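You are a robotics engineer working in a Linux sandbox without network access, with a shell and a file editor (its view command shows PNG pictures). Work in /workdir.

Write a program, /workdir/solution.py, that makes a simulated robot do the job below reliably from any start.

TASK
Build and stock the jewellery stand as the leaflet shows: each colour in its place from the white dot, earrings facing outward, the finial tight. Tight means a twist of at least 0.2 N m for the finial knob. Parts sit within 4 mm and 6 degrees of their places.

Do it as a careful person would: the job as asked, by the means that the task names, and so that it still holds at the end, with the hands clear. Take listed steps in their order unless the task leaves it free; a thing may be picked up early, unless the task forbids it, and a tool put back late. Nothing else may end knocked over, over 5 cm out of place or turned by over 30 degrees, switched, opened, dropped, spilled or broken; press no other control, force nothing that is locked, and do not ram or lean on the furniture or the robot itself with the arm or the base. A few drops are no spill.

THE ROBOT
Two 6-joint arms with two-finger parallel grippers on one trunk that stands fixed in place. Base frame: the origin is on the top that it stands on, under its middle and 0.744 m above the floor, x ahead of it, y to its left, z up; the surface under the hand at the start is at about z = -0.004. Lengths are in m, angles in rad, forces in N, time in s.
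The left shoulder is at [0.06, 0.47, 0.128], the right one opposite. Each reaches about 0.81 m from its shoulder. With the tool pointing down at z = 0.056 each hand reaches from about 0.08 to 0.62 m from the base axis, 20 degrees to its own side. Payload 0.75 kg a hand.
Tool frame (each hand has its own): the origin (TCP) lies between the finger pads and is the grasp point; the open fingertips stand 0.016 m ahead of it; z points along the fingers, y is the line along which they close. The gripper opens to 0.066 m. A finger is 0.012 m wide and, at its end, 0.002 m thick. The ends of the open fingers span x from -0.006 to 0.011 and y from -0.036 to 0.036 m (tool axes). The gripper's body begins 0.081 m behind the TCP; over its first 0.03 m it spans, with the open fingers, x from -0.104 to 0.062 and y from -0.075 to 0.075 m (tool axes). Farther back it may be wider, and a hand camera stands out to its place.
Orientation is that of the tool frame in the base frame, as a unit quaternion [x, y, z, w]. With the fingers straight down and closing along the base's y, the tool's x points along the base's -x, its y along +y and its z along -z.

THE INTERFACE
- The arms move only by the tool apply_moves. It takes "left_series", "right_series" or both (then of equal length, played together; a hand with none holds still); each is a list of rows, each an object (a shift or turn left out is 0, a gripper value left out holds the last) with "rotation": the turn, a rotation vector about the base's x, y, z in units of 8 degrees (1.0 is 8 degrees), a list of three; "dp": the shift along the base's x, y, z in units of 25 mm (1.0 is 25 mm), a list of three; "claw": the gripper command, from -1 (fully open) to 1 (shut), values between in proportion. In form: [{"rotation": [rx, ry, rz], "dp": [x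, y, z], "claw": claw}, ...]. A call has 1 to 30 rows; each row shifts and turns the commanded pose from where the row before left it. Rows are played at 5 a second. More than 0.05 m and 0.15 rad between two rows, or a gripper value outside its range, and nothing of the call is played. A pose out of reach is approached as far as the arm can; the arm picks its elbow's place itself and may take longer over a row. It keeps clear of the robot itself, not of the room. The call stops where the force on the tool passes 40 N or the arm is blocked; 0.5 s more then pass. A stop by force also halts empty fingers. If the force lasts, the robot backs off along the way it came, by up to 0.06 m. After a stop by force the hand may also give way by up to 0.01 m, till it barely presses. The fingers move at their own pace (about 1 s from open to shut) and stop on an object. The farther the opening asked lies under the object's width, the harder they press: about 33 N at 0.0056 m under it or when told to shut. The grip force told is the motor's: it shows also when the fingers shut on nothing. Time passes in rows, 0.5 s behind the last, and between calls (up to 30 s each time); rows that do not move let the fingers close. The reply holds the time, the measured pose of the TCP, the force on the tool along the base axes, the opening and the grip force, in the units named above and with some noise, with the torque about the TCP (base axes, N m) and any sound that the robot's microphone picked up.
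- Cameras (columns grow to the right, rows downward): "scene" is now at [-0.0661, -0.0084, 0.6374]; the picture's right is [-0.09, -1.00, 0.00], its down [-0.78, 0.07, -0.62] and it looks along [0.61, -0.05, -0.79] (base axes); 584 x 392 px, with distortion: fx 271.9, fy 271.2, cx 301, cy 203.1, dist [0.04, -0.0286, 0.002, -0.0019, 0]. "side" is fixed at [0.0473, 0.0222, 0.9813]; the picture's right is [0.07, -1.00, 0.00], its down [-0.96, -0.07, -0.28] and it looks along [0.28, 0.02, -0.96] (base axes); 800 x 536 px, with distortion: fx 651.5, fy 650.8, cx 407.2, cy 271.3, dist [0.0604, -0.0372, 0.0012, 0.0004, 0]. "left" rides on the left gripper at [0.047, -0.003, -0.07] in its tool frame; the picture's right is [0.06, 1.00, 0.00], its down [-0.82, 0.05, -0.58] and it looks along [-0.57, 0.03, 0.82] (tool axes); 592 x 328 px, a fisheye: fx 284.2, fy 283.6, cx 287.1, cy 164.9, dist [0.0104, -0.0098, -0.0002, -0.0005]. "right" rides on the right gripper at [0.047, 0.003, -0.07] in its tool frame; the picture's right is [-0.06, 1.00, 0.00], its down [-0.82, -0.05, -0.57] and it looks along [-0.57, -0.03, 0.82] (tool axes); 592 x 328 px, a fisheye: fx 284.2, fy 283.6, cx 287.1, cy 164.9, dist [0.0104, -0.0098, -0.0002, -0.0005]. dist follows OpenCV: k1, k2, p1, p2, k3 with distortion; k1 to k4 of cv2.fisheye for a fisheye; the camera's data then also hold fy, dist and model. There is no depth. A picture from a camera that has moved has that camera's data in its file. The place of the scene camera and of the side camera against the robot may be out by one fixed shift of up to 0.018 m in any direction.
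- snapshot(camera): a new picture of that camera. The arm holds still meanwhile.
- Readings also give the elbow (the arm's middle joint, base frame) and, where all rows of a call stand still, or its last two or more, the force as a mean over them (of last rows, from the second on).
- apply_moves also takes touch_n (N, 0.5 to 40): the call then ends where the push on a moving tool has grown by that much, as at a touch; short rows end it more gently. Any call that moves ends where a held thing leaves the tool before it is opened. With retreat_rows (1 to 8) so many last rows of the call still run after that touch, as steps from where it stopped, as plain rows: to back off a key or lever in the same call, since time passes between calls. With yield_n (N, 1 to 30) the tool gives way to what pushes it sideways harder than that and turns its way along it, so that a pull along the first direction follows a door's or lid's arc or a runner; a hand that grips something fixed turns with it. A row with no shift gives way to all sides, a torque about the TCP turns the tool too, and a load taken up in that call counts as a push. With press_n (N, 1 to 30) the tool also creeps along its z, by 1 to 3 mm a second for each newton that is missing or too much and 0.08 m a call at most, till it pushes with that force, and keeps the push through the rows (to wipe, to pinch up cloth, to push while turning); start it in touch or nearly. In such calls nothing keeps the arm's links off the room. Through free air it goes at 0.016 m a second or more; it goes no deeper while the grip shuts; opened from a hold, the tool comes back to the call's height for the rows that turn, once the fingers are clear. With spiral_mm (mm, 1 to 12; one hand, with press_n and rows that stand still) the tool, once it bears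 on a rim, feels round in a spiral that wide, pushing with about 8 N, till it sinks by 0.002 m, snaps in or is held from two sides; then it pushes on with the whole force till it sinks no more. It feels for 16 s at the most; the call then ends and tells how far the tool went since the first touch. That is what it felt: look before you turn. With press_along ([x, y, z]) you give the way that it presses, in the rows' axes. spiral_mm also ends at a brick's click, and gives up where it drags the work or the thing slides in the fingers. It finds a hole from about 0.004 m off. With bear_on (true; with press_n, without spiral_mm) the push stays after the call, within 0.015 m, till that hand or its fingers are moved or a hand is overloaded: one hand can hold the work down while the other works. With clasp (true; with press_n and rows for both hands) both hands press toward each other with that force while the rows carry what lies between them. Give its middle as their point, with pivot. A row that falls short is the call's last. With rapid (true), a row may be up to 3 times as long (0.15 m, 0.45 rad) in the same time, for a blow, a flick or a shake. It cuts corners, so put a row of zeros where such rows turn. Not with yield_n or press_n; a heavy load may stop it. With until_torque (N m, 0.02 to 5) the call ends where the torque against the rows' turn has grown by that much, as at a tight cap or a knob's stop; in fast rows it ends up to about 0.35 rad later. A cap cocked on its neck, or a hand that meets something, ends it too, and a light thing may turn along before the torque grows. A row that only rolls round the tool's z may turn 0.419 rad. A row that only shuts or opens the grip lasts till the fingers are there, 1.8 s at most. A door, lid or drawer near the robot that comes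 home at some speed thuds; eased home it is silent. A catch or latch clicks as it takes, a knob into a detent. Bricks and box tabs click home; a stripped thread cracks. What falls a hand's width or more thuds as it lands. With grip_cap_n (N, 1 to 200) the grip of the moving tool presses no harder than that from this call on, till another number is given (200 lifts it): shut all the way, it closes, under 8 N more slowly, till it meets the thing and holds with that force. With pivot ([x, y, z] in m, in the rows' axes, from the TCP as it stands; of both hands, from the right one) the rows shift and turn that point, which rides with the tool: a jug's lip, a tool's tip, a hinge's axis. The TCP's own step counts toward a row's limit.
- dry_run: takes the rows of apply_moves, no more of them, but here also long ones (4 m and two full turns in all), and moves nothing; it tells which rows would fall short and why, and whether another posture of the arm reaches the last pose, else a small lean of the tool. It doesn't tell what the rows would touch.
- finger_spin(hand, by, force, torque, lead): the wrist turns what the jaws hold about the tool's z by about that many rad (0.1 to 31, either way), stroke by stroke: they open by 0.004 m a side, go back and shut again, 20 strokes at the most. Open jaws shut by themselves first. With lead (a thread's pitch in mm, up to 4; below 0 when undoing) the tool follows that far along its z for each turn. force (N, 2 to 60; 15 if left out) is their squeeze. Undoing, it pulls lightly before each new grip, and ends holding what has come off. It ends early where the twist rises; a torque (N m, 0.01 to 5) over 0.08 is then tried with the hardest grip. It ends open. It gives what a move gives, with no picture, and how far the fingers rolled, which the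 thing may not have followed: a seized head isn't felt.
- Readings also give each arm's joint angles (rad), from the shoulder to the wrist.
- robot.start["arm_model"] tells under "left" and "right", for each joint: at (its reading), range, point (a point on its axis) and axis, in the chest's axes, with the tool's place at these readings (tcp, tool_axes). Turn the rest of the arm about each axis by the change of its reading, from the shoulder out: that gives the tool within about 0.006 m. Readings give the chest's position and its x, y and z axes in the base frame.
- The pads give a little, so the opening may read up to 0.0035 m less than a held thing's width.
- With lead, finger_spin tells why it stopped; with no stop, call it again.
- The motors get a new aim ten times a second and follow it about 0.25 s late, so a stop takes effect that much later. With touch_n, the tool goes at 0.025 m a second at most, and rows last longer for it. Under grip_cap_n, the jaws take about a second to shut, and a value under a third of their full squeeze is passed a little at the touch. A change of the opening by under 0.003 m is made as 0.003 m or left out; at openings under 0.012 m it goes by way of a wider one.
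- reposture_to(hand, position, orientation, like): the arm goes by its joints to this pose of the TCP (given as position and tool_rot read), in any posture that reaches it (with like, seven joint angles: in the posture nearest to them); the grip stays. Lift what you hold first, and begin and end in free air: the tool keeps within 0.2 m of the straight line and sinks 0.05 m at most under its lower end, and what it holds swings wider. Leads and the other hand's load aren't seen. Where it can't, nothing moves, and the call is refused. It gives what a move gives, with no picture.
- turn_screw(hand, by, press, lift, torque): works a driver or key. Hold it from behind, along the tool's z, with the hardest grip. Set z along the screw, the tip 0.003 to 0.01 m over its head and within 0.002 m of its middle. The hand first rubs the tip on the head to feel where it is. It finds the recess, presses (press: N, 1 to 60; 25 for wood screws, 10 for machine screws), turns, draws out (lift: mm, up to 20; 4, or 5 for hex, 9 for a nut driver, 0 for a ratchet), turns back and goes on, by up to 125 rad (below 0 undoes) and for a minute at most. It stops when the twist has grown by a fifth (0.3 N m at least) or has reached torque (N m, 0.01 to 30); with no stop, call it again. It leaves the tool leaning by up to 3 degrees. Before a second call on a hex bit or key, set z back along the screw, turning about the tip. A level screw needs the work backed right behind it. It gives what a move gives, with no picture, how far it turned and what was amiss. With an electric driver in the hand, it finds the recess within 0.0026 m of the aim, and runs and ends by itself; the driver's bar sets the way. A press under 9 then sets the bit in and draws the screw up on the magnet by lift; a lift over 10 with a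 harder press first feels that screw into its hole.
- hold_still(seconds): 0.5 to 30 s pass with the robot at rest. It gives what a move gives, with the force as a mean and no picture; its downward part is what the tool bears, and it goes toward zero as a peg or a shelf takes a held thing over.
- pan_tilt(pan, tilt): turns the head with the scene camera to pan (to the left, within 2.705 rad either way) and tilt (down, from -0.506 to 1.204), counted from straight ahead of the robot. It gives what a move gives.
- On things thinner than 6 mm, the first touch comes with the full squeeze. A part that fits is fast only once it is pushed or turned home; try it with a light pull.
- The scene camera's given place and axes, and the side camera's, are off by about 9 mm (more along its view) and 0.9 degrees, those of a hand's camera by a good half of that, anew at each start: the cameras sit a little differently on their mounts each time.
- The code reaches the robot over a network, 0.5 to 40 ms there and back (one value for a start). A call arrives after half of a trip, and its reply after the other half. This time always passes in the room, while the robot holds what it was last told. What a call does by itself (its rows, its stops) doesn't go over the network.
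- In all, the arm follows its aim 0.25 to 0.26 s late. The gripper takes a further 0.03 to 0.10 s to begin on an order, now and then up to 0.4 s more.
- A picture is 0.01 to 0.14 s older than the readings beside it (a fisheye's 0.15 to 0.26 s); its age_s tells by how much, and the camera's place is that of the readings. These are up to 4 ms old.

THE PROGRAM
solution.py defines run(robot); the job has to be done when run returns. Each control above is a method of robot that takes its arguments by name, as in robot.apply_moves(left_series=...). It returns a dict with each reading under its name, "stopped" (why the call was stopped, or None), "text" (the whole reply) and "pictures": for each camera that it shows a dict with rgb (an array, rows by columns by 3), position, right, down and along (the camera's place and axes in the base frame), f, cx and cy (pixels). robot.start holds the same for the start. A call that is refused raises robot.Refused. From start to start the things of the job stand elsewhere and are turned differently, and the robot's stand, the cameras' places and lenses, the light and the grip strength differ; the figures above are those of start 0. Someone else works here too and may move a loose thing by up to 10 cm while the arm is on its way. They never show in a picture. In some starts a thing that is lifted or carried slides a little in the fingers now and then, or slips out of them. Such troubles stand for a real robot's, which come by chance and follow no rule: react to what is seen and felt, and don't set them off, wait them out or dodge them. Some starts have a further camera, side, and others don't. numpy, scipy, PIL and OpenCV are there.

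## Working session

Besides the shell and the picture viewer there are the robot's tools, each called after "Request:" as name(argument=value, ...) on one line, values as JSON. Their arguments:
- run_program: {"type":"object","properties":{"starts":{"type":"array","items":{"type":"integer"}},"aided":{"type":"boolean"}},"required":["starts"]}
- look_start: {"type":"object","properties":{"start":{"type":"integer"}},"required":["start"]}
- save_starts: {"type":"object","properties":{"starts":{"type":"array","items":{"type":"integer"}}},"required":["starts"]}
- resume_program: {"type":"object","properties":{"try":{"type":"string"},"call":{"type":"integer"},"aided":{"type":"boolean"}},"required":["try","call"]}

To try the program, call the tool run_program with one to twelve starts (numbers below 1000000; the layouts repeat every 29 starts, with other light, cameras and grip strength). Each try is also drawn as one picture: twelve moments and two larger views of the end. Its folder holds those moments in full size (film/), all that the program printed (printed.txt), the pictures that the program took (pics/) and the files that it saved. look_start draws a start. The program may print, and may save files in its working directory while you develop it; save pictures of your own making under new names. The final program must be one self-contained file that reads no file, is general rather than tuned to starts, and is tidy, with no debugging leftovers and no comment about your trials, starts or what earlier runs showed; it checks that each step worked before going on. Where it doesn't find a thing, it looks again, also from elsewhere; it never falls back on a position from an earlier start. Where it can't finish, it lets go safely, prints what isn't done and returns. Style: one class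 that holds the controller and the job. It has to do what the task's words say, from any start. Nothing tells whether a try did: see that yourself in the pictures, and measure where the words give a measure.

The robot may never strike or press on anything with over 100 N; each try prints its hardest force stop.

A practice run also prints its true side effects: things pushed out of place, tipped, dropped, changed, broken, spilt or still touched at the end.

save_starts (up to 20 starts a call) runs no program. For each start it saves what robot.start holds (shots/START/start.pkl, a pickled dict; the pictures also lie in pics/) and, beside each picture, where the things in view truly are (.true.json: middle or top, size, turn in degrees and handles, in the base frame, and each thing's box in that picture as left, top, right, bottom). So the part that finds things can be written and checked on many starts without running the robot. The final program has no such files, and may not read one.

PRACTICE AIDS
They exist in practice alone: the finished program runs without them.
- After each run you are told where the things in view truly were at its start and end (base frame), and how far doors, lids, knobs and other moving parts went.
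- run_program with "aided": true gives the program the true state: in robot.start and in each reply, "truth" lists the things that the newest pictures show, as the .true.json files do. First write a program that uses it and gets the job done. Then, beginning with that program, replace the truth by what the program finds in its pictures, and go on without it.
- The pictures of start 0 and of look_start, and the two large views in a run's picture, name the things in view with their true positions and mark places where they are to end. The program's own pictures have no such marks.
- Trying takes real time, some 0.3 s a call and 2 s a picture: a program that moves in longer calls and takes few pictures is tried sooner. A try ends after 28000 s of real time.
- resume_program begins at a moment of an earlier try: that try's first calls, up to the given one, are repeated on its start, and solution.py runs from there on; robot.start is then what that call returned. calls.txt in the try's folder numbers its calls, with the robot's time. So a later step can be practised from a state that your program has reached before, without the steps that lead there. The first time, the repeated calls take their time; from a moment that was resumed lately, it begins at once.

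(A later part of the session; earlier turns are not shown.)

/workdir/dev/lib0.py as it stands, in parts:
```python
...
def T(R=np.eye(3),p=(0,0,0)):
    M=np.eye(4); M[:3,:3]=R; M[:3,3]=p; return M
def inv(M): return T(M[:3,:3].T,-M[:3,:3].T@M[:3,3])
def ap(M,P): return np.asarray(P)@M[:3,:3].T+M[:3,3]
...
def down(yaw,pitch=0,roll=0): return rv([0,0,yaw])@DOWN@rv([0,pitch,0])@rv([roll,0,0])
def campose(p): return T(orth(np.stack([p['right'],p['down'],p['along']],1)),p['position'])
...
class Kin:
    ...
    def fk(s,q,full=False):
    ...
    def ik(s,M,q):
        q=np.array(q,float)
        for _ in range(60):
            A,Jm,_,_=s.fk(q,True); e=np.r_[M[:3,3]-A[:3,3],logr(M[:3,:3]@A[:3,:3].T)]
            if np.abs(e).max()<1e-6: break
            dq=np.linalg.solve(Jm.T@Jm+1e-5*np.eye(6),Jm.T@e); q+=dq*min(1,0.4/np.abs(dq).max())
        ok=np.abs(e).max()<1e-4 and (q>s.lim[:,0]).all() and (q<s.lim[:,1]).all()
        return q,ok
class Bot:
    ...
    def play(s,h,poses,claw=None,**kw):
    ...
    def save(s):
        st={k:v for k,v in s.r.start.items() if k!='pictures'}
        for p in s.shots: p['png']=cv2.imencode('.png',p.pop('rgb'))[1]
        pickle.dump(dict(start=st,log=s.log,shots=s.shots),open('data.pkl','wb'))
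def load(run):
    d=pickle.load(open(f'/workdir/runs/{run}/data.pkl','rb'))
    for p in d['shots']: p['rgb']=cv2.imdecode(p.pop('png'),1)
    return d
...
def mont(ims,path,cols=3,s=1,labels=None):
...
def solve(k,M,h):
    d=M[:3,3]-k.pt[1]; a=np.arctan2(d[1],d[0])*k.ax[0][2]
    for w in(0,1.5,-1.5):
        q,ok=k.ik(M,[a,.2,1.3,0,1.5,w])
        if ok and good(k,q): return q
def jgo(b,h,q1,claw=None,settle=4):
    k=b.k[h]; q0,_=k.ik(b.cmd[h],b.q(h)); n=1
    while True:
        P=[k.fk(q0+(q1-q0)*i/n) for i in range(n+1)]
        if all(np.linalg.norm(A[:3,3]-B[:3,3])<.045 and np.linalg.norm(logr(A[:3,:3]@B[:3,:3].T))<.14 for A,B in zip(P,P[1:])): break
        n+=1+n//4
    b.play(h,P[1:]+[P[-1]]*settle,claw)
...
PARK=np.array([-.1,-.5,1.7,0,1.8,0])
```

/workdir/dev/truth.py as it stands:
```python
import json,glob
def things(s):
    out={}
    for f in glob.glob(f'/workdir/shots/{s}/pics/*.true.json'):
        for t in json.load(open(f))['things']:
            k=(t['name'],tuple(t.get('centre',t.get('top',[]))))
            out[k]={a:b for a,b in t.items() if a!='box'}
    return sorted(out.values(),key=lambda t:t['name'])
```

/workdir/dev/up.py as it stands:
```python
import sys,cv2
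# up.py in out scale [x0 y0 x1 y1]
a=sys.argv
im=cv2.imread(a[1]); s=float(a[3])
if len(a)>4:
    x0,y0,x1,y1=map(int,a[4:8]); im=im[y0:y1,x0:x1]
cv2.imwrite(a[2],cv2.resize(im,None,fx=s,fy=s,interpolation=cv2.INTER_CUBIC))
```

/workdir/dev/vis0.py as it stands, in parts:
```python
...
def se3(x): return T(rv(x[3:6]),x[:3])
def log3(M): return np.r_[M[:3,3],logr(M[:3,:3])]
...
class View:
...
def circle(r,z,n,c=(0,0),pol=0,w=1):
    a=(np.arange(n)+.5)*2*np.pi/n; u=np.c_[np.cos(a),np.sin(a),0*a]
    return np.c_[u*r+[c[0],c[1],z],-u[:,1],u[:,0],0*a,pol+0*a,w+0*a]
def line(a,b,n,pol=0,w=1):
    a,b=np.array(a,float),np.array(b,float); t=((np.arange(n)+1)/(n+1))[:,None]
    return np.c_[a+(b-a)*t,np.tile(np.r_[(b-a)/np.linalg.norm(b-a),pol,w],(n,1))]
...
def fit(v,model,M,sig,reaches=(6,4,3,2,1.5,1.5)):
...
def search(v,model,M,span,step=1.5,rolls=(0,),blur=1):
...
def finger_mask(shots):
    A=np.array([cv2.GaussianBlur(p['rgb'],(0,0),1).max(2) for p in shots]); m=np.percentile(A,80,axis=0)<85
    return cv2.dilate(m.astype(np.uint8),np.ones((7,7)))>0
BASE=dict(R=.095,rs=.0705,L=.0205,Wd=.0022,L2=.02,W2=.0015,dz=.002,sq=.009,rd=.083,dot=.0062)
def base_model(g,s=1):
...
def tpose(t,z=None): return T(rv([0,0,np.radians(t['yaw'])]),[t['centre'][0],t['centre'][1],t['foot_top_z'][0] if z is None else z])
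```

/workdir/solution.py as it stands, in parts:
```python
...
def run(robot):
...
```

View /tmp/v/a.png

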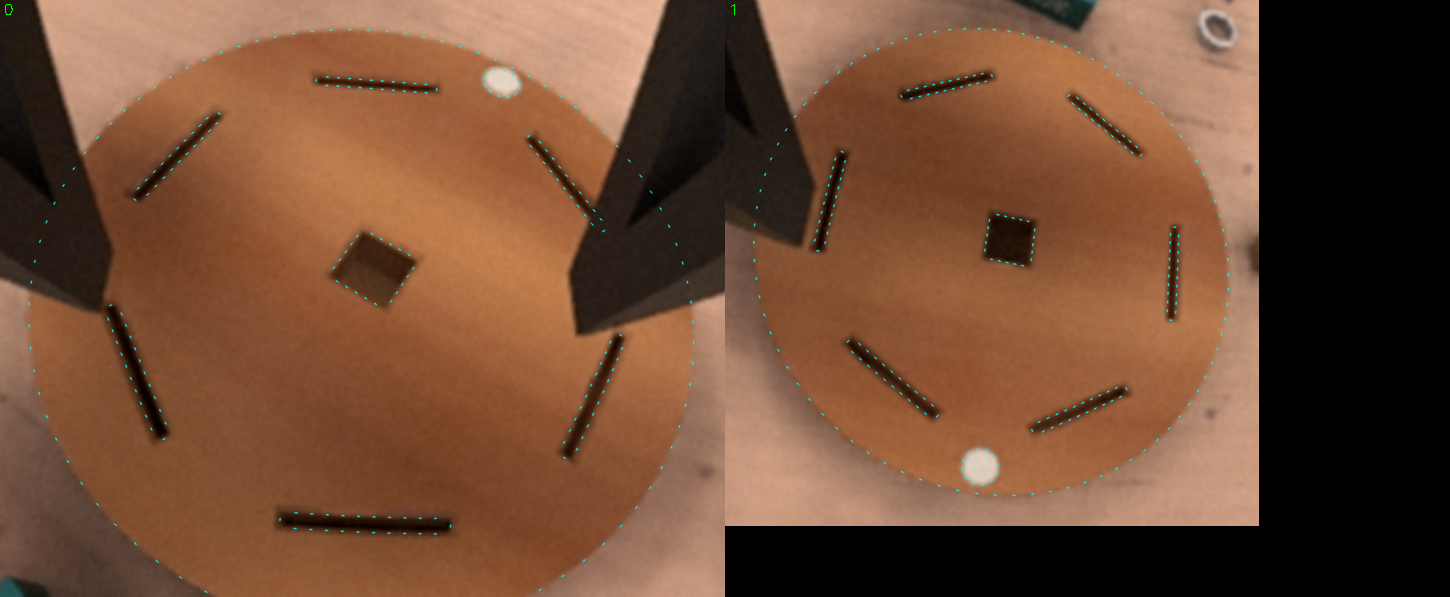

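```bash
cd /workdir/dev; sed -i 's/^BASE=.*/BASE=dict(R=.095,rs=.06905,L=.0215,Wd=.0035,L2=.02007,W2=.0019,dz=.0007,sq=.00906,rd=.0855,dot=.0064)/' vis0.py
cat > c2.py <<'E'
from vis0 import *
out={}
for run,h in(('005_start0','left'),('005_start12','left'),('005_start26','left'),('005_start0','right'),('005_start26','right')):
    d=load(run); S=[p for p in d['shots'] if p['cam']==h and p['tag']=='base']; mask=finger_mask(S)
    st=pickle.load(open('/workdir/shots/%s/start.pkl'%run.split('start')[1],'rb')); k=Kin(st,h); C=inv(k.M)@campose(st['pictures'][h])
    if run=='005_start0' and h=='left': S+=[p for p in load('006_start0')['shots'] if p['tag']=='base']
    t=d['start']['truth'][0]; B=tpose(t,t['foot_top_z'][1]); s=(t['size'][0]/.19+d['start']['truth'][1]['size'][2]/.1944)/2
    L=[]
    for p in S:
        v=View(p,mask); mod=base_model(BASE,s); M=search(v,mod,inv(v.M)@B,45,3,np.radians([-6,-4,-2,0,2,4,6]),2)
        M,H,q,n=fit(v,mod,M,[.05]*3+[.3]*3,(8,8,6,4,3,2,1.5,1.5))
        if q>.55 and n>90: L.append(dict(M=M,H=H,q=k.ik(v.M@inv(C),np.array(p['read'][h+'_joint angles'])[J])[0],read=p['read'],qual=q,e=log3(inv(v.M)@B@inv(M))))
    cm={r['time']:M for hh,M,r in d['log'] if hh==h}
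    for l in L: l['qc']=k.ik(cm[l['read']['time']],l['q'])[0] if l['read']['time'] in cm else l['q']
    out[run,h]=dict(L=L,k=k,C=C,B=B,s=s); e=np.array([l['e'] for l in L]); print(run,h,len(L),len(S),np.mean([l['qual'] for l in L]).round(2),(e[:,:3].mean(0)*1e3).round(1),(e[:,:3].std(0)*1e3).round(1),np.degrees(e[:,3:].mean(0)).round(1),np.degrees(e[:,3:].std(0)).round(1))
pickle.dump(out,open('/tmp/cal.pkl','wb'))
E
python3 c2.py
cat > c3.py <<'E'
from vis0 import *
from scipy.optimize import least_squares
np.set_printoptions(precision=2,suppress=True,linewidth=200)
D=pickle.load(open('/tmp/cal.pkl','rb'))
def grav(k,q):
    A,_,P,X=k.fk(q,True); ms=[(1,.79,P[1]+(P[2]-P[1])*.68),(2,.32,P[2]+(P[4]-P[2])*.35),(3,.41,P[2]+(P[4]-P[2])*.84),(4,.115,ap(A,[0,0,-.155])),(5,.6,ap(A,[-.022,0,-.1]))]
    return np.array([sum(X[j]@np.cross(c-P[j],[0,0,-9.81*m]) for i,m,c in ms if i>=j) for j in range(6)])
for key,d in D.items():
    k=d['k']; L=d['L']; print(key)
    for i,l in enumerate(L):
        l['g']=grav(k,l['q']); l['dir']=np.sign(l['q']-L[i-1]['q']); l['W']=np.linalg.cholesky(np.linalg.inv(np.linalg.inv(l['H']+np.eye(6))+np.diag([2e-4]*3+[2e-3]*3)**2)).T
    def err(x):
        B=d['B']@se3([x[12],x[13],x[14],0,0,x[15]]); o=[]
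        for l in L:
            M=l['M'].copy(); M[:3,3]*=1+x[16]
            q=l['q']+x[:6]+x[17:23]*l['g']+x[23:29]*np.tanh(l['g']/.03)+x[29:35]*l['dir']+x[35:41]*(l['q']-k.q0)
            o.append(log3(inv(M)@inv(k.fk(q)@d['C']@se3(x[6:12]))@B))
        return np.array(o)
    for name,use in(('off',[]),('+grav',[0]),('+gsign',[0,1]),('+dir',[0,1,2]),('+gain',[0,1,2,3])):
        sg=np.r_[[.04]*6,[.005]*3,[.01]*3,[.0005]*3,.005,.003,np.concatenate([[.03 if i in use else 1e-9]*6 for i in range(4)])]
        fr=sg>1e-8
        def full(y): x=np.zeros(41); x[fr]=y*sg[fr]; return x
        r=least_squares(lambda y:np.r_[np.concatenate([l['W']@e for l,e in zip(L,err(full(y)))]),y],np.zeros(fr.sum()),loss='soft_l1',max_nfev=12)
        x=full(r.x); e=err(x); print(' ',name,'cost %.0f'%r.cost,'mm',e[:,:3].std(0)*1e3,'deg',np.degrees(e[:,3:].std(0)))
        if name=='+gain': print('    off',np.degrees(x[:6]),'cam',x[6:9]*1e3,np.degrees(x[9:12]),'s',x[16]*100,'\n    grav',np.degrees(x[17:23]),'sign',np.degrees(x[23:29]),'\n    dir',np.degrees(x[29:35]),'gain',x[35:41]*100)
E
python3 c3.py
```

```text
005_start0 left 41 41 0.8 [2.9 3.9 0.7] [1.6 0.9 1.5] [ 0.7 -0.8  1.7] [0.5 0.4 0.3]
005_start12 left 36 36 0.85 [-0.5 -4.4  3.6] [1.8 3.  2.6] [-0.2 -1.5  3.1] [0.6 0.8 0.5]
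005_start26 left 36 36 0.82 [-1.7 -1.  -3.7] [1.7 1.8 1.3] [ 0.5 -0.1 -0.3] [1.2 0.8 0.7]
005_start0 right 36 36 0.75 [ 2.9  5.8 -4.3] [4.6 6.2 5. ] [-1.6  0.8 -1.2] [1.1 1.6 1.3]
005_start26 right 36 36 0.83 [ 1.5  2.7 -4.7] [1.8 1.3 2.3] [-0.   0.2  1.6] [1.5 0.8 0.6]
('005_start0', 'left')
  off cost 132 mm [0.26 0.25 0.28] deg [0.24 0.2  0.11]
  +grav cost 121 mm [0.23 0.3  0.23] deg [0.22 0.21 0.11]
  +gsign cost 120 mm [0.24 0.29 0.23] deg [0.22 0.21 0.11]
  +dir cost 127 mm [0.28 0.27 0.31] deg [0.22 0.23 0.11]
  +gain cost 124 mm [0.24 0.31 0.26] deg [0.24 0.25 0.12]
    off [-0.15  0.57  0.15  0.    0.49 -1.72] cam [ 0.91  3.4  -1.03] [0.39 0.13 0.21] s 0.12438527882695533 
    grav [-0.   -0.07 -0.16 -0.32 -0.29 -0.01] sign [-0.    0.32  0.09  0.01  0.01 -0.  ] 
    dir [-0.   -0.01 -0.02 -0.   -0.01 -0.01] gain [-0.89 -0.59 -0.87  0.   -0.68 -0.16]
('005_start12', 'left')
  off cost 129 mm [0.38 0.23 0.35] deg [0.25 0.2  0.13]
  +grav cost 1329 mm [1.97 1.63 1.35] deg [0.72 1.1  0.3 ]
  +gsign cost 350 mm [0.67 0.53 0.54] deg [0.4  0.43 0.19]
  +dir cost 1037 mm [1.68 1.35 1.15] deg [0.59 0.98 0.28]
  +gain cost 1320 mm [2.12 1.67 1.37] deg [0.69 1.11 0.35]
    off [ 0.48  0.17 -0.08  0.35 -0.37 -0.47] cam [-0.04 -0.55 -0.06] [ 0.03 -0.01  0.03] s 0.0006029702531265223 
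    grav [-0.    0.11 -0.12  0.04  0.01 -0.  ] sign [ 0.    0.1  -0.04  0.15  0.07 -0.04] 
    dir [-0.05 -0.04 -0.02  0.07  0.04 -0.07] gain [ 0.2  -0.13  0.16 -0.02  0.1   0.22]
('005_start26', 'left')
  off cost 115 mm [0.34 0.33 0.43] deg [0.27 0.17 0.17]
  +grav cost 242 mm [0.71 0.45 0.49] deg [0.3  0.25 0.19]
  +gsign cost 86 mm [0.3  0.22 0.25] deg [0.27 0.18 0.15]
  +dir cost 186 mm [0.47 0.49 0.58] deg [0.29 0.19 0.15]
  +gain cost 179 mm [0.4  0.39 0.37] deg [0.31 0.18 0.15]
    off [-0.65 -0.23  0.3   1.9  -0.39 -0.86] cam [-1.67 -1.53 -3.19] [0.24 0.24 0.25] s 0.0004904802359396219 
    grav [-0.   -0.03  0.04 -0.13 -0.11 -0.01] sign [-0.   -0.13  0.17 -0.02 -0.05 -0.08] 
    dir [-0.01  0.01  0.05  0.01  0.07 -0.07] gain [-0.49 -0.02 -0.89 -0.3  -0.83 -0.09]
('005_start0', 'right')
  off cost 234 mm [0.92 0.71 0.63] deg [0.22 0.23 0.8 ]
  +grav cost 312 mm [0.92 0.71 0.76] deg [0.25 0.26 0.81]
  +gsign cost 260 mm [0.91 0.71 0.7 ] deg [0.21 0.22 0.78]
  +dir cost 691 mm [1.91 1.88 1.42] deg [0.37 0.34 0.77]
  +gain cost 642 mm [1.95 1.8  1.14] deg [0.4  0.32 0.74]
    off [ 1.04 -0.34  0.07 -1.25 -0.84  0.12] cam [-0.17  1.88 -0.02] [-0.19 -0.    0.01] s -0.006729296092955818 
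    grav [ 0.   -0.04 -0.08  0.03 -0.03  0.02] sign [ 0.   -0.19  0.04  0.04 -0.03  0.57] 
    dir [-0.07  0.01 -0.13  0.06 -0.24 -0.15] gain [ 0.9   0.56 -0.13 -0.38  0.23  0.31]
('005_start26', 'right')
  off cost 109 mm [0.29 0.43 0.53] deg [0.17 0.19 0.11]
  +grav cost 104 mm [0.29 0.41 0.5 ] deg [0.19 0.22 0.12]
  +gsign cost 68 mm [0.22 0.3  0.33] deg [0.2  0.21 0.09]
  +dir cost 184 mm [0.53 0.53 0.58] deg [0.2  0.23 0.19]
  +gain cost 125 mm [0.44 0.47 0.52] deg [0.21 0.23 0.12]
    off [-0.28 -0.24  0.01  1.89 -0.42  0.4 ] cam [-0.63 -0.33 -0.9 ] [0.06 0.   0.04] s -0.006162652668592416 
    grav [-0.   -0.02 -0.02  0.1   0.02  0.  ] sign [-0.   -0.14  0.01  0.03 -0.01  0.05] 
    dir [ 0.01 -0.    0.03 -0.01  0.03 -0.01] gain [ 0.44  0.31 -0.22 -0.13 -0.02 -0.18]
```

```bash
cd /workdir/dev; python3 - <<'E'
import re
s=open('c3.py').read()
a=s.index("        r=least_squares"); b=s.index("        if name=='+gain'")
s=s[:a]+'''        f=lambda y:np.array([l['W']@e for l,e in zip(L,err(full(y)))])
        y=np.zeros(fr.sum())
        for it in range(5):
            r=f(y); w=np.repeat(1/(1+(r*r).sum(1)/30) if it>1 else np.ones(len(r)),6); A=np.stack([(f(y+1e-3*u)-r).ravel()/1e-3 for u in np.eye(len(y))],1)
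            Hh=(A.T*w)@A+np.eye(len(y)); y-=np.linalg.solve(Hh,(A.T*w)@r.ravel()+y)
        sd=full(np.sqrt(np.diag(np.linalg.inv(Hh))))
        x=full(y); e=err(x); print(' ',name,'cost %.0f'%(30*np.log1p((f(y)**2).sum(1)/30).sum()),'mm',np.median(np.abs(e[:,:3]),0)*1.48e3,'deg',np.degrees(np.median(np.abs(e[:,3:]),0)*1.48))
        if name=='+gain': print('    sd',np.degrees(sd[:6]),sd[6:9]*1e3,np.degrees(sd[17:35]),sd[35:]*100,sd[16]*100)
'''+s[b:]
open('c3.py','w').write(s)
E
python3 c3.py
```

```text
('005_start0', 'left')
  off cost 336 mm [0.24 0.28 0.27] deg [0.37 0.3  0.13]
  +grav cost 305 mm [0.25 0.25 0.2 ] deg [0.36 0.26 0.13]
  +gsign cost 302 mm [0.31 0.21 0.2 ] deg [0.36 0.25 0.13]
  +dir cost 292 mm [0.29 0.24 0.21] deg [0.36 0.25 0.14]
  +gain cost 288 mm [0.22 0.24 0.2 ] deg [0.39 0.26 0.11]
    sd [0.06 1.38 1.38 0.02 0.07 0.56] [0.46 0.25 0.32] [1.72 0.04 0.07 0.25 0.17 1.69 1.72 1.38 1.38 0.01 0.02 0.09 0.01 0.01 0.01 0.01 0.01 0.03] [0.17 0.3  0.19 0.26 0.17 0.05] 0.17043938301909697
    off [-0.17  0.28  0.25  0.01  0.67 -1.49] cam [ 0.65  3.56 -1.39] [0.47 0.16 0.22] s 0.6199104753563175 
    grav [ 0.   -0.03 -0.2  -0.53 -0.35 -0.2 ] sign [0.   0.16 0.14 0.02 0.01 0.02] 
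    dir [ 0.   -0.01 -0.01  0.01 -0.01 -0.01] gain [-0.4  -0.28 -0.41 -0.09 -0.42 -0.11]
('005_start12', 'left')
  off cost 231 mm [0.21 0.14 0.19] deg [0.37 0.25 0.08]
  +grav cost 225 mm [0.25 0.16 0.2 ] deg [0.34 0.21 0.08]
  +gsign cost 225 mm [0.25 0.19 0.2 ] deg [0.35 0.21 0.08]
  +dir cost 220 mm [0.28 0.17 0.19] deg [0.36 0.22 0.08]
  +gain cost 213 mm [0.27 0.21 0.17] deg [0.37 0.24 0.1 ]
    sd [0.07 1.39 1.39 0.02 0.1  0.56] [0.5  0.3  0.42] [1.72 0.06 0.1  0.24 0.19 1.68 1.72 1.38 1.38 0.01 0.02 0.09 0.01 0.01 0.01 0.01 0.01 0.03] [0.21 0.46 0.23 0.26 0.19 0.05] 0.20492061542142054
    off [ 0.24  0.3   0.41  0.72 -1.45 -3.79] cam [-0.35 -4.08  1.72] [0.27 0.57 0.69] s 0.23119189787494981 
    grav [ 0.   -0.1  -0.07 -0.88 -0.48  0.26] sign [ 0.    0.17  0.23 -0.   -0.02  0.07] 
    dir [-0.   -0.01 -0.    0.01 -0.01 -0.02] gain [-0.25  0.47 -0.61 -0.89 -0.56 -0.07]
('005_start26', 'left')
  off cost 220 mm [0.21 0.26 0.27] deg [0.25 0.19 0.12]
  +grav cost 210 mm [0.28 0.21 0.25] deg [0.22 0.2  0.09]
  +gsign cost 205 mm [0.28 0.24 0.26] deg [0.22 0.19 0.09]
  +dir cost 197 mm [0.26 0.2  0.21] deg [0.24 0.2  0.12]
  +gain cost 195 mm [0.26 0.19 0.23] deg [0.19 0.21 0.11]
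    sd [0.09 1.39 1.39 0.02 0.08 0.56] [0.51 0.29 0.43] [1.72 0.05 0.1  0.23 0.19 1.69 1.72 1.38 1.38 0.01 0.01 0.09 0.01 0.01 0.01 0.01 0.01 0.03] [0.22 0.37 0.23 0.25 0.18 0.05] 0.20878958600670078
    off [-0.61 -0.05  0.63  1.81 -0.18 -0.96] cam [-1.39 -0.95 -3.1 ] [0.38 0.28 0.29] s 0.2865197930515599 
    grav [ 0.   -0.05 -0.19 -0.69 -0.34 -0.  ] sign [ 0.   -0.03  0.35  0.02  0.01 -0.02] 
    dir [-0.    0.01  0.02  0.    0.01 -0.06] gain [-0.17 -0.01 -0.57 -0.61 -0.51  0.01]
('005_start0', 'right')
  off cost 335 mm [0.74 0.42 0.5 ] deg [0.14 0.11 0.32]
  +grav cost 324 mm [0.75 0.43 0.48] deg [0.15 0.11 0.3 ]
  +gsign cost 315 mm [0.69 0.34 0.48] deg [0.15 0.11 0.28]
  +dir cost 306 mm [0.66 0.36 0.43] deg [0.14 0.12 0.27]
  +gain cost 280 mm [0.49 0.34 0.43] deg [0.14 0.09 0.29]
    sd [0.05 1.45 1.41 0.02 0.18 0.56] [0.46 0.35 0.47] [1.72 0.09 0.14 0.3  0.31 1.62 1.72 1.4  1.39 0.03 0.03 0.09 0.01 0.01 0.01 0.02 0.01 0.03] [0.29 0.78 0.27 0.3  0.3  0.08] 0.25988280132446895
    off [ 1.14  0.53  0.98 -1.5  -2.17 -0.26] cam [-1.62  5.96 -5.31] [-0.51  0.19  0.14] s 0.3552797411922704 
    grav [ 0.   -0.14 -0.23 -0.07  0.32 -0.84] sign [ 0.    0.3   0.55  0.04 -0.05  0.07] 
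    dir [-0.01  0.01 -0.01 -0.01 -0.   -0.  ] gain [-0.14  0.48 -1.13  0.33 -0.15  0.16]
('005_start26', 'right')
  off cost 140 mm [0.18 0.26 0.32] deg [0.16 0.13 0.1 ]
  +grav cost 135 mm [0.18 0.3  0.29] deg [0.14 0.16 0.1 ]
  +gsign cost 135 mm [0.2  0.29 0.3 ] deg [0.16 0.15 0.09]
  +dir cost 134 mm [0.16 0.27 0.31] deg [0.16 0.15 0.09]
  +gain cost 114 mm [0.17 0.21 0.25] deg [0.17 0.12 0.08]
    sd [0.07 1.42 1.4  0.02 0.1  0.56] [0.49 0.28 0.46] [1.72 0.08 0.11 0.27 0.25 1.68 1.72 1.39 1.38 0.02 0.02 0.08 0.01 0.01 0.01 0.01 0.01 0.03] [0.23 0.71 0.24 0.28 0.21 0.06] 0.2378991347575308
    off [-0.18 -0.27  0.62  1.85 -0.94  0.46] cam [-1.06  1.03 -3.17] [0.32 0.06 0.09] s 0.3294800399717967 
    grav [ 0.   -0.01 -0.18 -0.93 -0.31  0.01] sign [ 0.   -0.15  0.35  0.01 -0.03  0.05] 
    dir [0.   0.01 0.01 0.01 0.01 0.01] gain [ 0.07 -0.28 -0.9  -0.88 -0.94 -0.04]
```

```bash
cd /workdir
cat > solution.py <<'E'
import sys; sys.path.insert(0,'/workdir/dev')
from lib0 import *
def run(robot):
    b=Bot(robot)
    for h in b.k:
        q=b.q(h); jgo(b,h,q-[0,.3,0,0,0,0],settle=0); jgo(b,h,PARK)
    h='left'; k=b.k[h]
    q=solve(k,T(down(-.5),[.2,.03,.15]),h); jgo(b,h,q-[0,.3,0,0,0,0],settle=0); jgo(b,h,q)
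    st=np.array([.001,.002,.002,.002,.002,.003])
    for sg,n,rest in((-1,34,0),(1,34,0),(-1,30,3)):
        for i in range(n):
            q=q+sg*st; b.play(h,[k.fk(q)]*(1+rest))
    for m in(40,-40,40,5,5,-30,-5,-5):
        q=q+m*st; b.play(h,[k.fk(q)])
        for i in range(3): b.play(h,[k.fk(q)])
    b.save()
E
python3 -c "import matplotlib; print(matplotlib.__version__)"; which gcc g++ cc; pip list 2>/dev/null | head -40
```

```text
Traceback (most recent call last):
  File "<string>", line 1, in <module>
    import matplotlib; print(matplotlib.__version__)
    ^^^^^^^^^^^^^^^^^
ModuleNotFoundError: No module named 'matplotlib'
which: no gcc in (/usr/local/sbin:/usr/local/bin:/usr/sbin:/usr/bin:/sbin:/bin)
which: no g++ in (/usr/local/sbin:/usr/local/bin:/usr/sbin:/usr/bin:/sbin:/bin)
which: no cc in (/usr/local/sbin:/usr/local/bin:/usr/sbin:/usr/bin:/sbin:/bin)
```

Request:
run_program(starts=[0,1])

```text
start 0: the program crashed; ended at 106 s after 105 calls; force stops 0; side effects: none; picture: runs/007_start0/film.png
truly, at the start (base frame, m): jewellery stand base middle [0.338, 0.083, 0.009], turned -90.0 degrees; stand post middle [0.233, -0.242, 0.094], turned -75.0 degrees; ring tier middle [0.404, 0.314, 0.026], turned -77.0 degrees; header sign middle [0.481, 0.101, 0.009], turned -103.0 degrees; ring cone middle [0.363, -0.048, 0.021], turned 22.0 degrees; resin ring middle [0.485, -0.017, 0.001], turned -90.0 degrees; ring cone middle [0.206, -0.01, 0.021], turned -127.0 degrees; resin ring middle [0.191, -0.118, 0.001], turned 15.0 degrees; ring cone middle [0.526, -0.158, 0.021], turned 12.0 degrees; resin ring middle [0.443, -0.282, 0.001], turned -88.0 degrees; ring cone middle [0.445, -0.323, 0.021], turned -83.0 degrees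; resin ring middle [0.303, -0.28, 0.001], turned 171.0 degrees; drop earring card middle [0.255, 0.302, 0.03], turned -101.0 degrees; drop earring card middle [0.195, 0.242, 0.03], turned -101.0 degrees; drop earring card middle [0.223, 0.38, 0.03], turned -101.0 degrees; drop earring card middle [0.241, 0.233, 0.03], turned -101.0 degrees
truly, at the end (base frame, m): jewellery stand base middle [0.338, 0.083, 0.009], turned -90.0 degrees; stand post middle [0.233, -0.242, 0.094], turned -75.0 degrees; ring tier middle [0.404, 0.314, 0.026], turned -77.0 degrees; header sign middle [0.481, 0.101, 0.009], turned -103.0 degrees; ring cone middle [0.363, -0.048, 0.021], turned 22.0 degrees; resin ring middle [0.485, -0.017, 0.001], turned -90.0 degrees; ring cone middle [0.206, -0.01, 0.021], turned -127.0 degrees; resin ring middle [0.191, -0.118, 0.001], turned 15.0 degrees; ring cone middle [0.526, -0.158, 0.021], turned 12.0 degrees; resin ring middle [0.443, -0.282, 0.001], turned -88.0 degrees; ring cone middle [0.445, -0.323, 0.021], turned -83.0 degrees; resin ring middle [0.303, -0.28, 0.001], turned 171.0 degrees; drop earring card middle [0.255, 0.302, 0.03], turned -101.0 degrees; drop earring card middle [0.195, 0.242, 0.03], turned -101.0 degrees; drop earring card middle [0.223, 0.38, 0.03], turned -101.0 degrees; drop earring card middle [0.241, 0.233, 0.03], turned -101.0 degrees
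Traceback (most recent call last):
  File "solution.py", line 14, in run
    q=q+m*st; b.play(h,[k.fk(q)])
              ~~~~~~^^^^^^^^^^^^^
  File "/workdir/dev/lib0.py", line 74, in play
    s.last=s.r.apply_moves(**{h+'_series':rows[i:i+30]},**kw)
           ~~~~~~~~~~~~~~~^^^^^^^^^^^^^^^^^^^^^^^^^^^^^^^^^^^
Refused: row 1 steps farther than a row can; nothing moved

start 1: the program crashed; ended at 106 s after 105 calls; force stops 0; side effects: none; picture: runs/007_start1/film.png
truly, at the start (base frame, m): jewellery stand base middle [0.283, 0.044, 0.004], turned -119.0 degrees; stand post middle [0.346, -0.238, 0.091], turned -18.0 degrees; ring tier middle [0.454, 0.322, 0.022], turned -6.0 degrees; header sign middle [0.554, -0.258, 0.004], turned 99.0 degrees; ring cone middle [0.419, -0.322, 0.016], turned 140.0 degrees; resin ring middle [0.56, -0.356, -0.004], turned -142.0 degrees; ring cone middle [0.283, -0.148, 0.016], turned -177.0 degrees; resin ring middle [0.32, -0.29, -0.004], turned 75.0 degrees; ring cone middle [0.396, -0.107, 0.016], turned -9.0 degrees; resin ring middle [0.242, -0.334, -0.004], turned 7.0 degrees; ring cone middle [0.48, 0.064, 0.016], turned -109.0 degrees; resin ring middle [0.34, -0.117, -0.004], turned -140.0 degrees; drop earring card middle [0.29, 0.295, 0.026], turned -122.0 degrees; drop earring card middle [0.212, 0.26, 0.026], turned -122.0 degrees; drop earring card middle [0.288, 0.382, 0.026], turned -122.0 degrees; drop earring card middle [0.252, 0.234, 0.026], turned -122.0 degrees
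truly, at the end (base frame, m): jewellery stand base middle [0.283, 0.044, 0.004], turned -119.0 degrees; stand post middle [0.346, -0.238, 0.091], turned -18.0 degrees; ring tier middle [0.454, 0.322, 0.022], turned -6.0 degrees; header sign middle [0.554, -0.258, 0.004], turned 99.0 degrees; ring cone middle [0.419, -0.322, 0.016], turned 140.0 degrees; resin ring middle [0.56, -0.356, -0.004], turned -142.0 degrees; ring cone middle [0.283, -0.148, 0.016], turned -177.0 degrees; resin ring middle [0.32, -0.29, -0.004], turned 75.0 degrees; ring cone middle [0.396, -0.107, 0.016], turned -9.0 degrees; resin ring middle [0.242, -0.334, -0.004], turned 7.0 degrees; ring cone middle [0.48, 0.064, 0.016], turned -109.0 degrees; resin ring middle [0.34, -0.117, -0.004], turned -140.0 degrees; drop earring card middle [0.29, 0.295, 0.026], turned -122.0 degrees; drop earring card middle [0.212, 0.26, 0.026], turned -122.0 degrees; drop earring card middle [0.288, 0.382, 0.026], turned -122.0 degrees; drop earring card middle [0.252, 0.234, 0.026], turned -122.0 degrees
Traceback (most recent call last):
  File "solution.py", line 14, in run
    q=q+m*st; b.play(h,[k.fk(q)])
              ~~~~~~^^^^^^^^^^^^^
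  File "/workdir/dev/lib0.py", line 74, in play
    s.last=s.r.apply_moves(**{h+'_series':rows[i:i+30]},**kw)
           ~~~~~~~~~~~~~~~^^^^^^^^^^^^^^^^^^^^^^^^^^^^^^^^^^^
Refused: row 1 steps farther than a row can; nothing moved
```

```bash
cd /workdir; sed -i 's/for m in(40,-40,40,5,5,-30,-5,-5)/for m in(20,20,20,5,5,-20,-20,-5,-5)/' solution.py
cat >> dev/lib0.py <<'E'
def plot(series,path,w=1500,h=170):
    out=[]
    for name,ys in series:
        im=np.full((h,w,3),255,np.uint8); lo=min(np.min(y) for y in ys); hi=max(np.max(y) for y in ys)+1e-9
        if lo<0<hi: cv2.line(im,(0,int(h-8+lo/(hi-lo)*(h-16))),(w,int(h-8+lo/(hi-lo)*(h-16))),(200,200,200))
        for y,c in zip(ys,[(200,0,0),(0,0,220),(0,150,0),(0,0,0)]):
            P=np.c_[np.linspace(5,w-5,len(y)),h-8-(np.array(y)-lo)/(hi-lo)*(h-16)].astype(np.int32); cv2.polylines(im,[P],False,c)
            for p in P: cv2.circle(im,tuple(map(int,p)),2,c,-1)
        cv2.putText(im,'%s %.3g..%.3g'%(name,lo,hi),(5,14),0,.5,(0,0,0)); im[-1]=0; out.append(im)
    cv2.imwrite(path,np.vstack(out))
E
```

```text
(no output)
```

Request:
run_program(starts=[0], aided=true)

```text
start 0: the program ran to its end; ended at 132 s after 140 calls; force stops 0; side effects: none; picture: runs/008_start0/film.png
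truly, at the start (base frame, m): jewellery stand base middle [0.338, 0.083, 0.009], turned -90.0 degrees; stand post middle [0.233, -0.242, 0.094], turned -75.0 degrees; ring tier middle [0.404, 0.314, 0.026], turned -77.0 degrees; header sign middle [0.481, 0.101, 0.009], turned -103.0 degrees; ring cone middle [0.363, -0.048, 0.021], turned 22.0 degrees; resin ring middle [0.485, -0.017, 0.001], turned -90.0 degrees; ring cone middle [0.206, -0.01, 0.021], turned -127.0 degrees; resin ring middle [0.191, -0.118, 0.001], turned 15.0 degrees; ring cone middle [0.526, -0.158, 0.021], turned 12.0 degrees; resin ring middle [0.443, -0.282, 0.001], turned -88.0 degrees; ring cone middle [0.445, -0.323, 0.021], turned -83.0 degrees; resin ring middle [0.303, -0.28, 0.001], turned 171.0 degrees; drop earring card middle [0.255, 0.302, 0.03], turned -101.0 degrees; drop earring card middle [0.195, 0.242, 0.03], turned -101.0 degrees; drop earring card middle [0.223, 0.38, 0.03], turned -101.0 degrees; drop earring card middle [0.241, 0.233, 0.03], turned -101.0 degrees
truly, at the end (base frame, m): jewellery stand base middle [0.338, 0.083, 0.009], turned -90.0 degrees; stand post middle [0.233, -0.242, 0.094], turned -75.0 degrees; ring tier middle [0.404, 0.314, 0.026], turned -77.0 degrees; header sign middle [0.481, 0.101, 0.009], turned -103.0 degrees; ring cone middle [0.363, -0.048, 0.021], turned 22.0 degrees; resin ring middle [0.485, -0.017, 0.001], turned -90.0 degrees; ring cone middle [0.206, -0.01, 0.021], turned -127.0 degrees; resin ring middle [0.191, -0.118, 0.001], turned 15.0 degrees; ring cone middle [0.526, -0.158, 0.021], turned 12.0 degrees; resin ring middle [0.443, -0.282, 0.001], turned -88.0 degrees; ring cone middle [0.445, -0.323, 0.021],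 turned -83.0 degrees; resin ring middle [0.303, -0.28, 0.001], turned 171.0 degrees; drop earring card middle [0.255, 0.302, 0.03], turned -101.0 degrees; drop earring card middle [0.195, 0.242, 0.03], turned -101.0 degrees; drop earring card middle [0.223, 0.38, 0.03], turned -101.0 degrees; drop earring card middle [0.241, 0.233, 0.03], turned -101.0 degrees
```

```bash
cd /workdir/dev; python3 -c "
from lib0 import *
d=load('008_start0'); k=Kin(d['start'],'left'); h='left'
Q=[];C=[];F=[]
for hh,M,r in d['log'][5:]:
    q=np.array(r[h+'_joint angles'])[J]; A,Jm,_,_=k.fk(q,True)
    e=np.array(r[h+'_position'])-A[:3,3]; q=q+np.linalg.solve(Jm[:3].T@Jm[:3]+.02*np.eye(6),Jm[:3].T@e)
    Q.append(q); C.append(k.ik(M,q)[0]); F.append(Jm.T@np.r_[r[h+'_wrist_force'],r[h+'_moment']])
Q=np.array(Q);C=np.array(C);F=np.array(F)
for j in range(6): print(j,np.polyfit((C-Q)[:,j],-F[:,j],1),np.std(-F[:,j]-np.polyval(np.polyfit((C-Q)[:,j],-F[:,j],1),(C-Q)[:,j])))
plot([('lag/dq j%d'%j,[(C-Q)[1:,j]*1e3,np.clip(np.diff(Q[:,j])*1e3,-8,8)]) for j in range(6)],'/tmp/v/a.png')
"
```

```text
0 [1.32991560e+01 7.56753565e-03] 0.22436048112138415
1 [32.85159403 -0.19695265] 0.41729575885638126
2 [38.77977476  0.6505864 ] 0.7996371174060276
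3 [ 1.62612833e+01 -7.18744022e-03] 0.10135383845695281
4 [16.46654247 -0.13187951] 0.487452521860954
5 [ 2.24172446e+00 -2.38948438e-04] 0.021768482125505154
```

View /tmp/v/a.png

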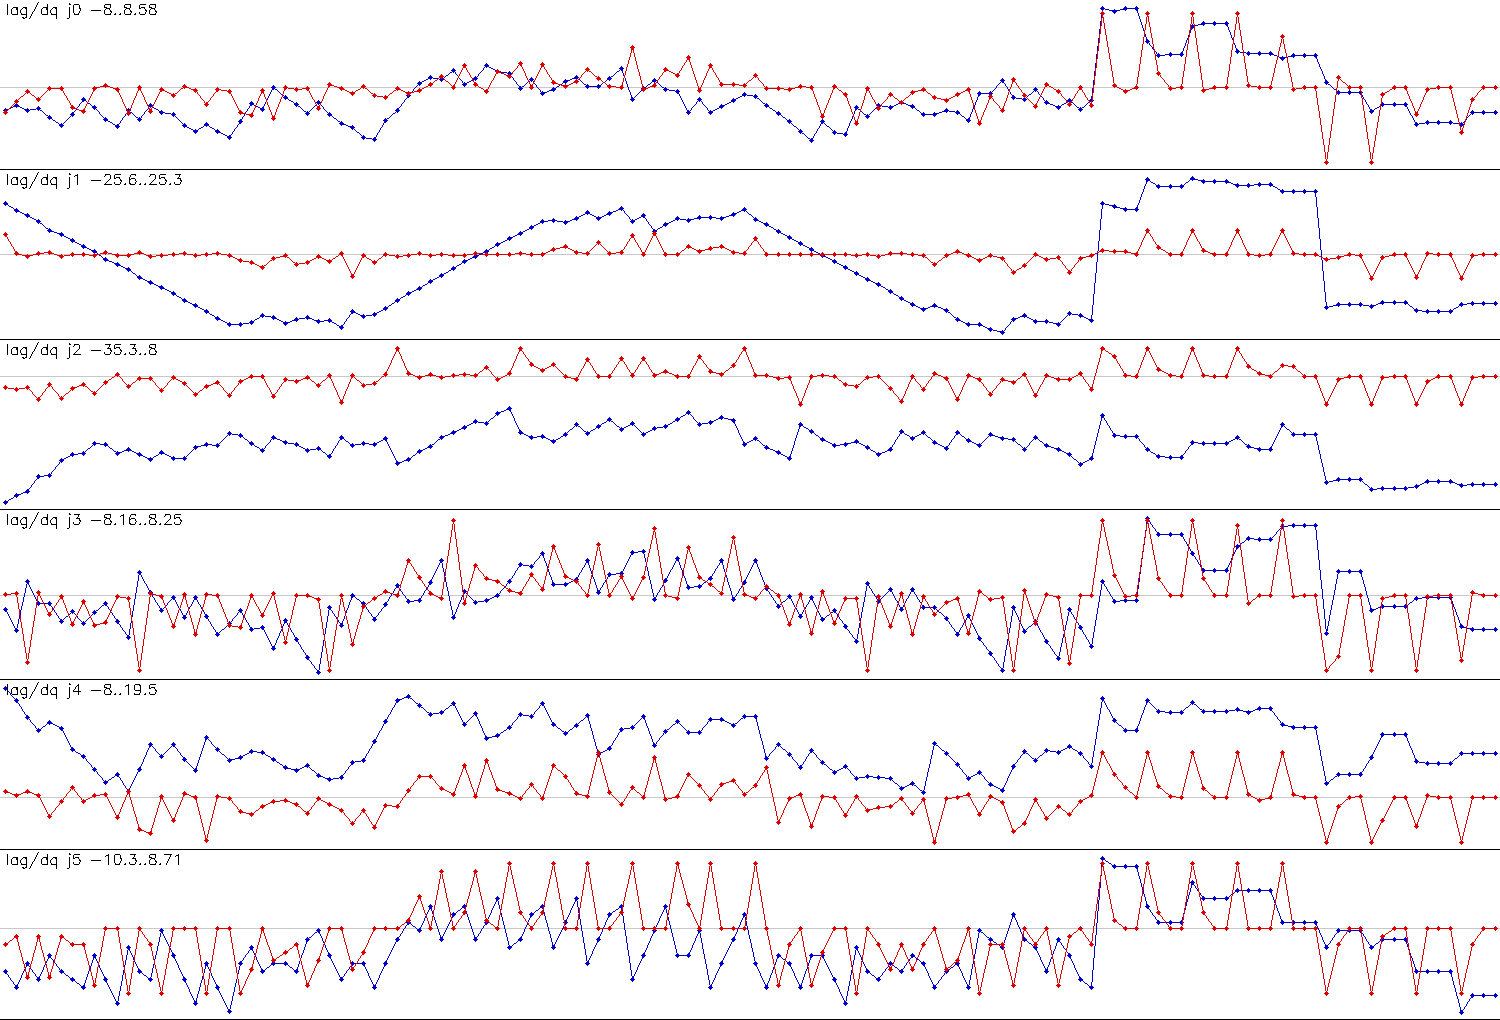

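```bash
cd /workdir; cat > solution.py <<'E'
import sys; sys.path.insert(0,'/workdir/dev')
from lib0 import *
def run(robot):
    b=Bot(robot)
    for h in b.k:
        q=b.q(h); jgo(b,h,q-[0,.3,0,0,0,0],settle=0); jgo(b,h,PARK)
    h='left'; k=b.k[h]
    q=solve(k,T(down(-.5),[.2,.03,.15]),h); jgo(b,h,q-[0,.3,0,0,0,0],settle=0); jgo(b,h,q)
    I=np.eye(6)
    for i in range(20):
        q=q+I[0]*.0002*(-1)**i; b.play(h,[k.fk(q)])
    for j,st in((0,.0007),(3,.0015),(4,.0015),(2,.001)):
        for sg in(1,-1):
            for i in range(20):
                q=q+I[j]*st*sg; b.play(h,[k.fk(q)])
    amp=np.array([.012,.035,.02,.02,.02,.02])
    for i in range(30):
        q=q+np.array([.0007,.001,.001,.0015,.0015,.002])*(1 if i<15 else -1)
        b.play(h,[k.fk(q+amp*a) for a in(1,-.85,.7,-.55,.4,-.25,.1,0)])
    b.save()
E
```

```text
(no output)
```

Request:
run_program(starts=[0], aided=true)

```text
start 0: the program ran to its end; ended at 212 s after 216 calls; force stops 0; side effects: none; picture: runs/009_start0/film.png
truly, at the start (base frame, m): jewellery stand base middle [0.338, 0.083, 0.009], turned -90.0 degrees; stand post middle [0.233, -0.242, 0.094], turned -75.0 degrees; ring tier middle [0.404, 0.314, 0.026], turned -77.0 degrees; header sign middle [0.481, 0.101, 0.009], turned -103.0 degrees; ring cone middle [0.363, -0.048, 0.021], turned 22.0 degrees; resin ring middle [0.485, -0.017, 0.001], turned -90.0 degrees; ring cone middle [0.206, -0.01, 0.021], turned -127.0 degrees; resin ring middle [0.191, -0.118, 0.001], turned 15.0 degrees; ring cone middle [0.526, -0.158, 0.021], turned 12.0 degrees; resin ring middle [0.443, -0.282, 0.001], turned -88.0 degrees; ring cone middle [0.445, -0.323, 0.021], turned -83.0 degrees; resin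 ring middle [0.303, -0.28, 0.001], turned 171.0 degrees; drop earring card middle [0.255, 0.302, 0.03], turned -101.0 degrees; drop earring card middle [0.195, 0.242, 0.03], turned -101.0 degrees; drop earring card middle [0.223, 0.38, 0.03], turned -101.0 degrees; drop earring card middle [0.241, 0.233, 0.03], turned -101.0 degrees
truly, at the end (base frame, m): jewellery stand base middle [0.338, 0.083, 0.009], turned -90.0 degrees; stand post middle [0.233, -0.242, 0.094], turned -75.0 degrees; ring tier middle [0.404, 0.314, 0.026], turned -77.0 degrees; header sign middle [0.481, 0.101, 0.009], turned -103.0 degrees; ring cone middle [0.363, -0.048, 0.021], turned 22.0 degrees; resin ring middle [0.485, -0.017, 0.001], turned -90.0 degrees; ring cone middle [0.206, -0.01, 0.021], turned -127.0 degrees; resin ring middle [0.191, -0.118, 0.001], turned 15.0 degrees; ring cone middle [0.526, -0.158, 0.021], turned 12.0 degrees; resin ring middle [0.443, -0.282, 0.001], turned -88.0 degrees; ring cone middle [0.445, -0.323, 0.021], turned -83.0 degrees; resin ring middle [0.303, -0.28, 0.001], turned 171.0 degrees; drop earring card middle [0.255, 0.302, 0.03], turned -101.0 degrees; drop earring card middle [0.195, 0.242, 0.03], turned -101.0 degrees; drop earring card middle [0.223, 0.38, 0.03], turned -101.0 degrees; drop earring card middle [0.241, 0.233, 0.03], turned -101.0 degrees
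```

```bash
cd /workdir/dev; cat > j1.py <<'E'
from lib0 import *
import sys
d=load(sys.argv[1]); k=Kin(d['start'],'left'); h='left'
Q=[];C=[];F=[]
for hh,M,r in d['log'][5:]:
    q=np.array(r[h+'_joint angles'])[J]; A,Jm,_,_=k.fk(q,True)
    e=np.array(r[h+'_position'])-A[:3,3]; q=q+np.linalg.solve(Jm[:3].T@Jm[:3]+.02*np.eye(6),Jm[:3].T@e)
    Q.append(q); C.append(k.ik(M,q)[0]); F.append(Jm.T@np.r_[r[h+'_wrist_force'],r[h+'_moment']])
Q=np.array(Q);C=np.array(C);F=np.array(F)
plot([('cmd/q j%d'%j,[(C-C[0])[:,j]*1e3,(Q-C[0])[:,j]*1e3]) for j in range(6)],'/tmp/v/a.png')
E
python3 j1.py 009_start0
```

```text
(no output)
```

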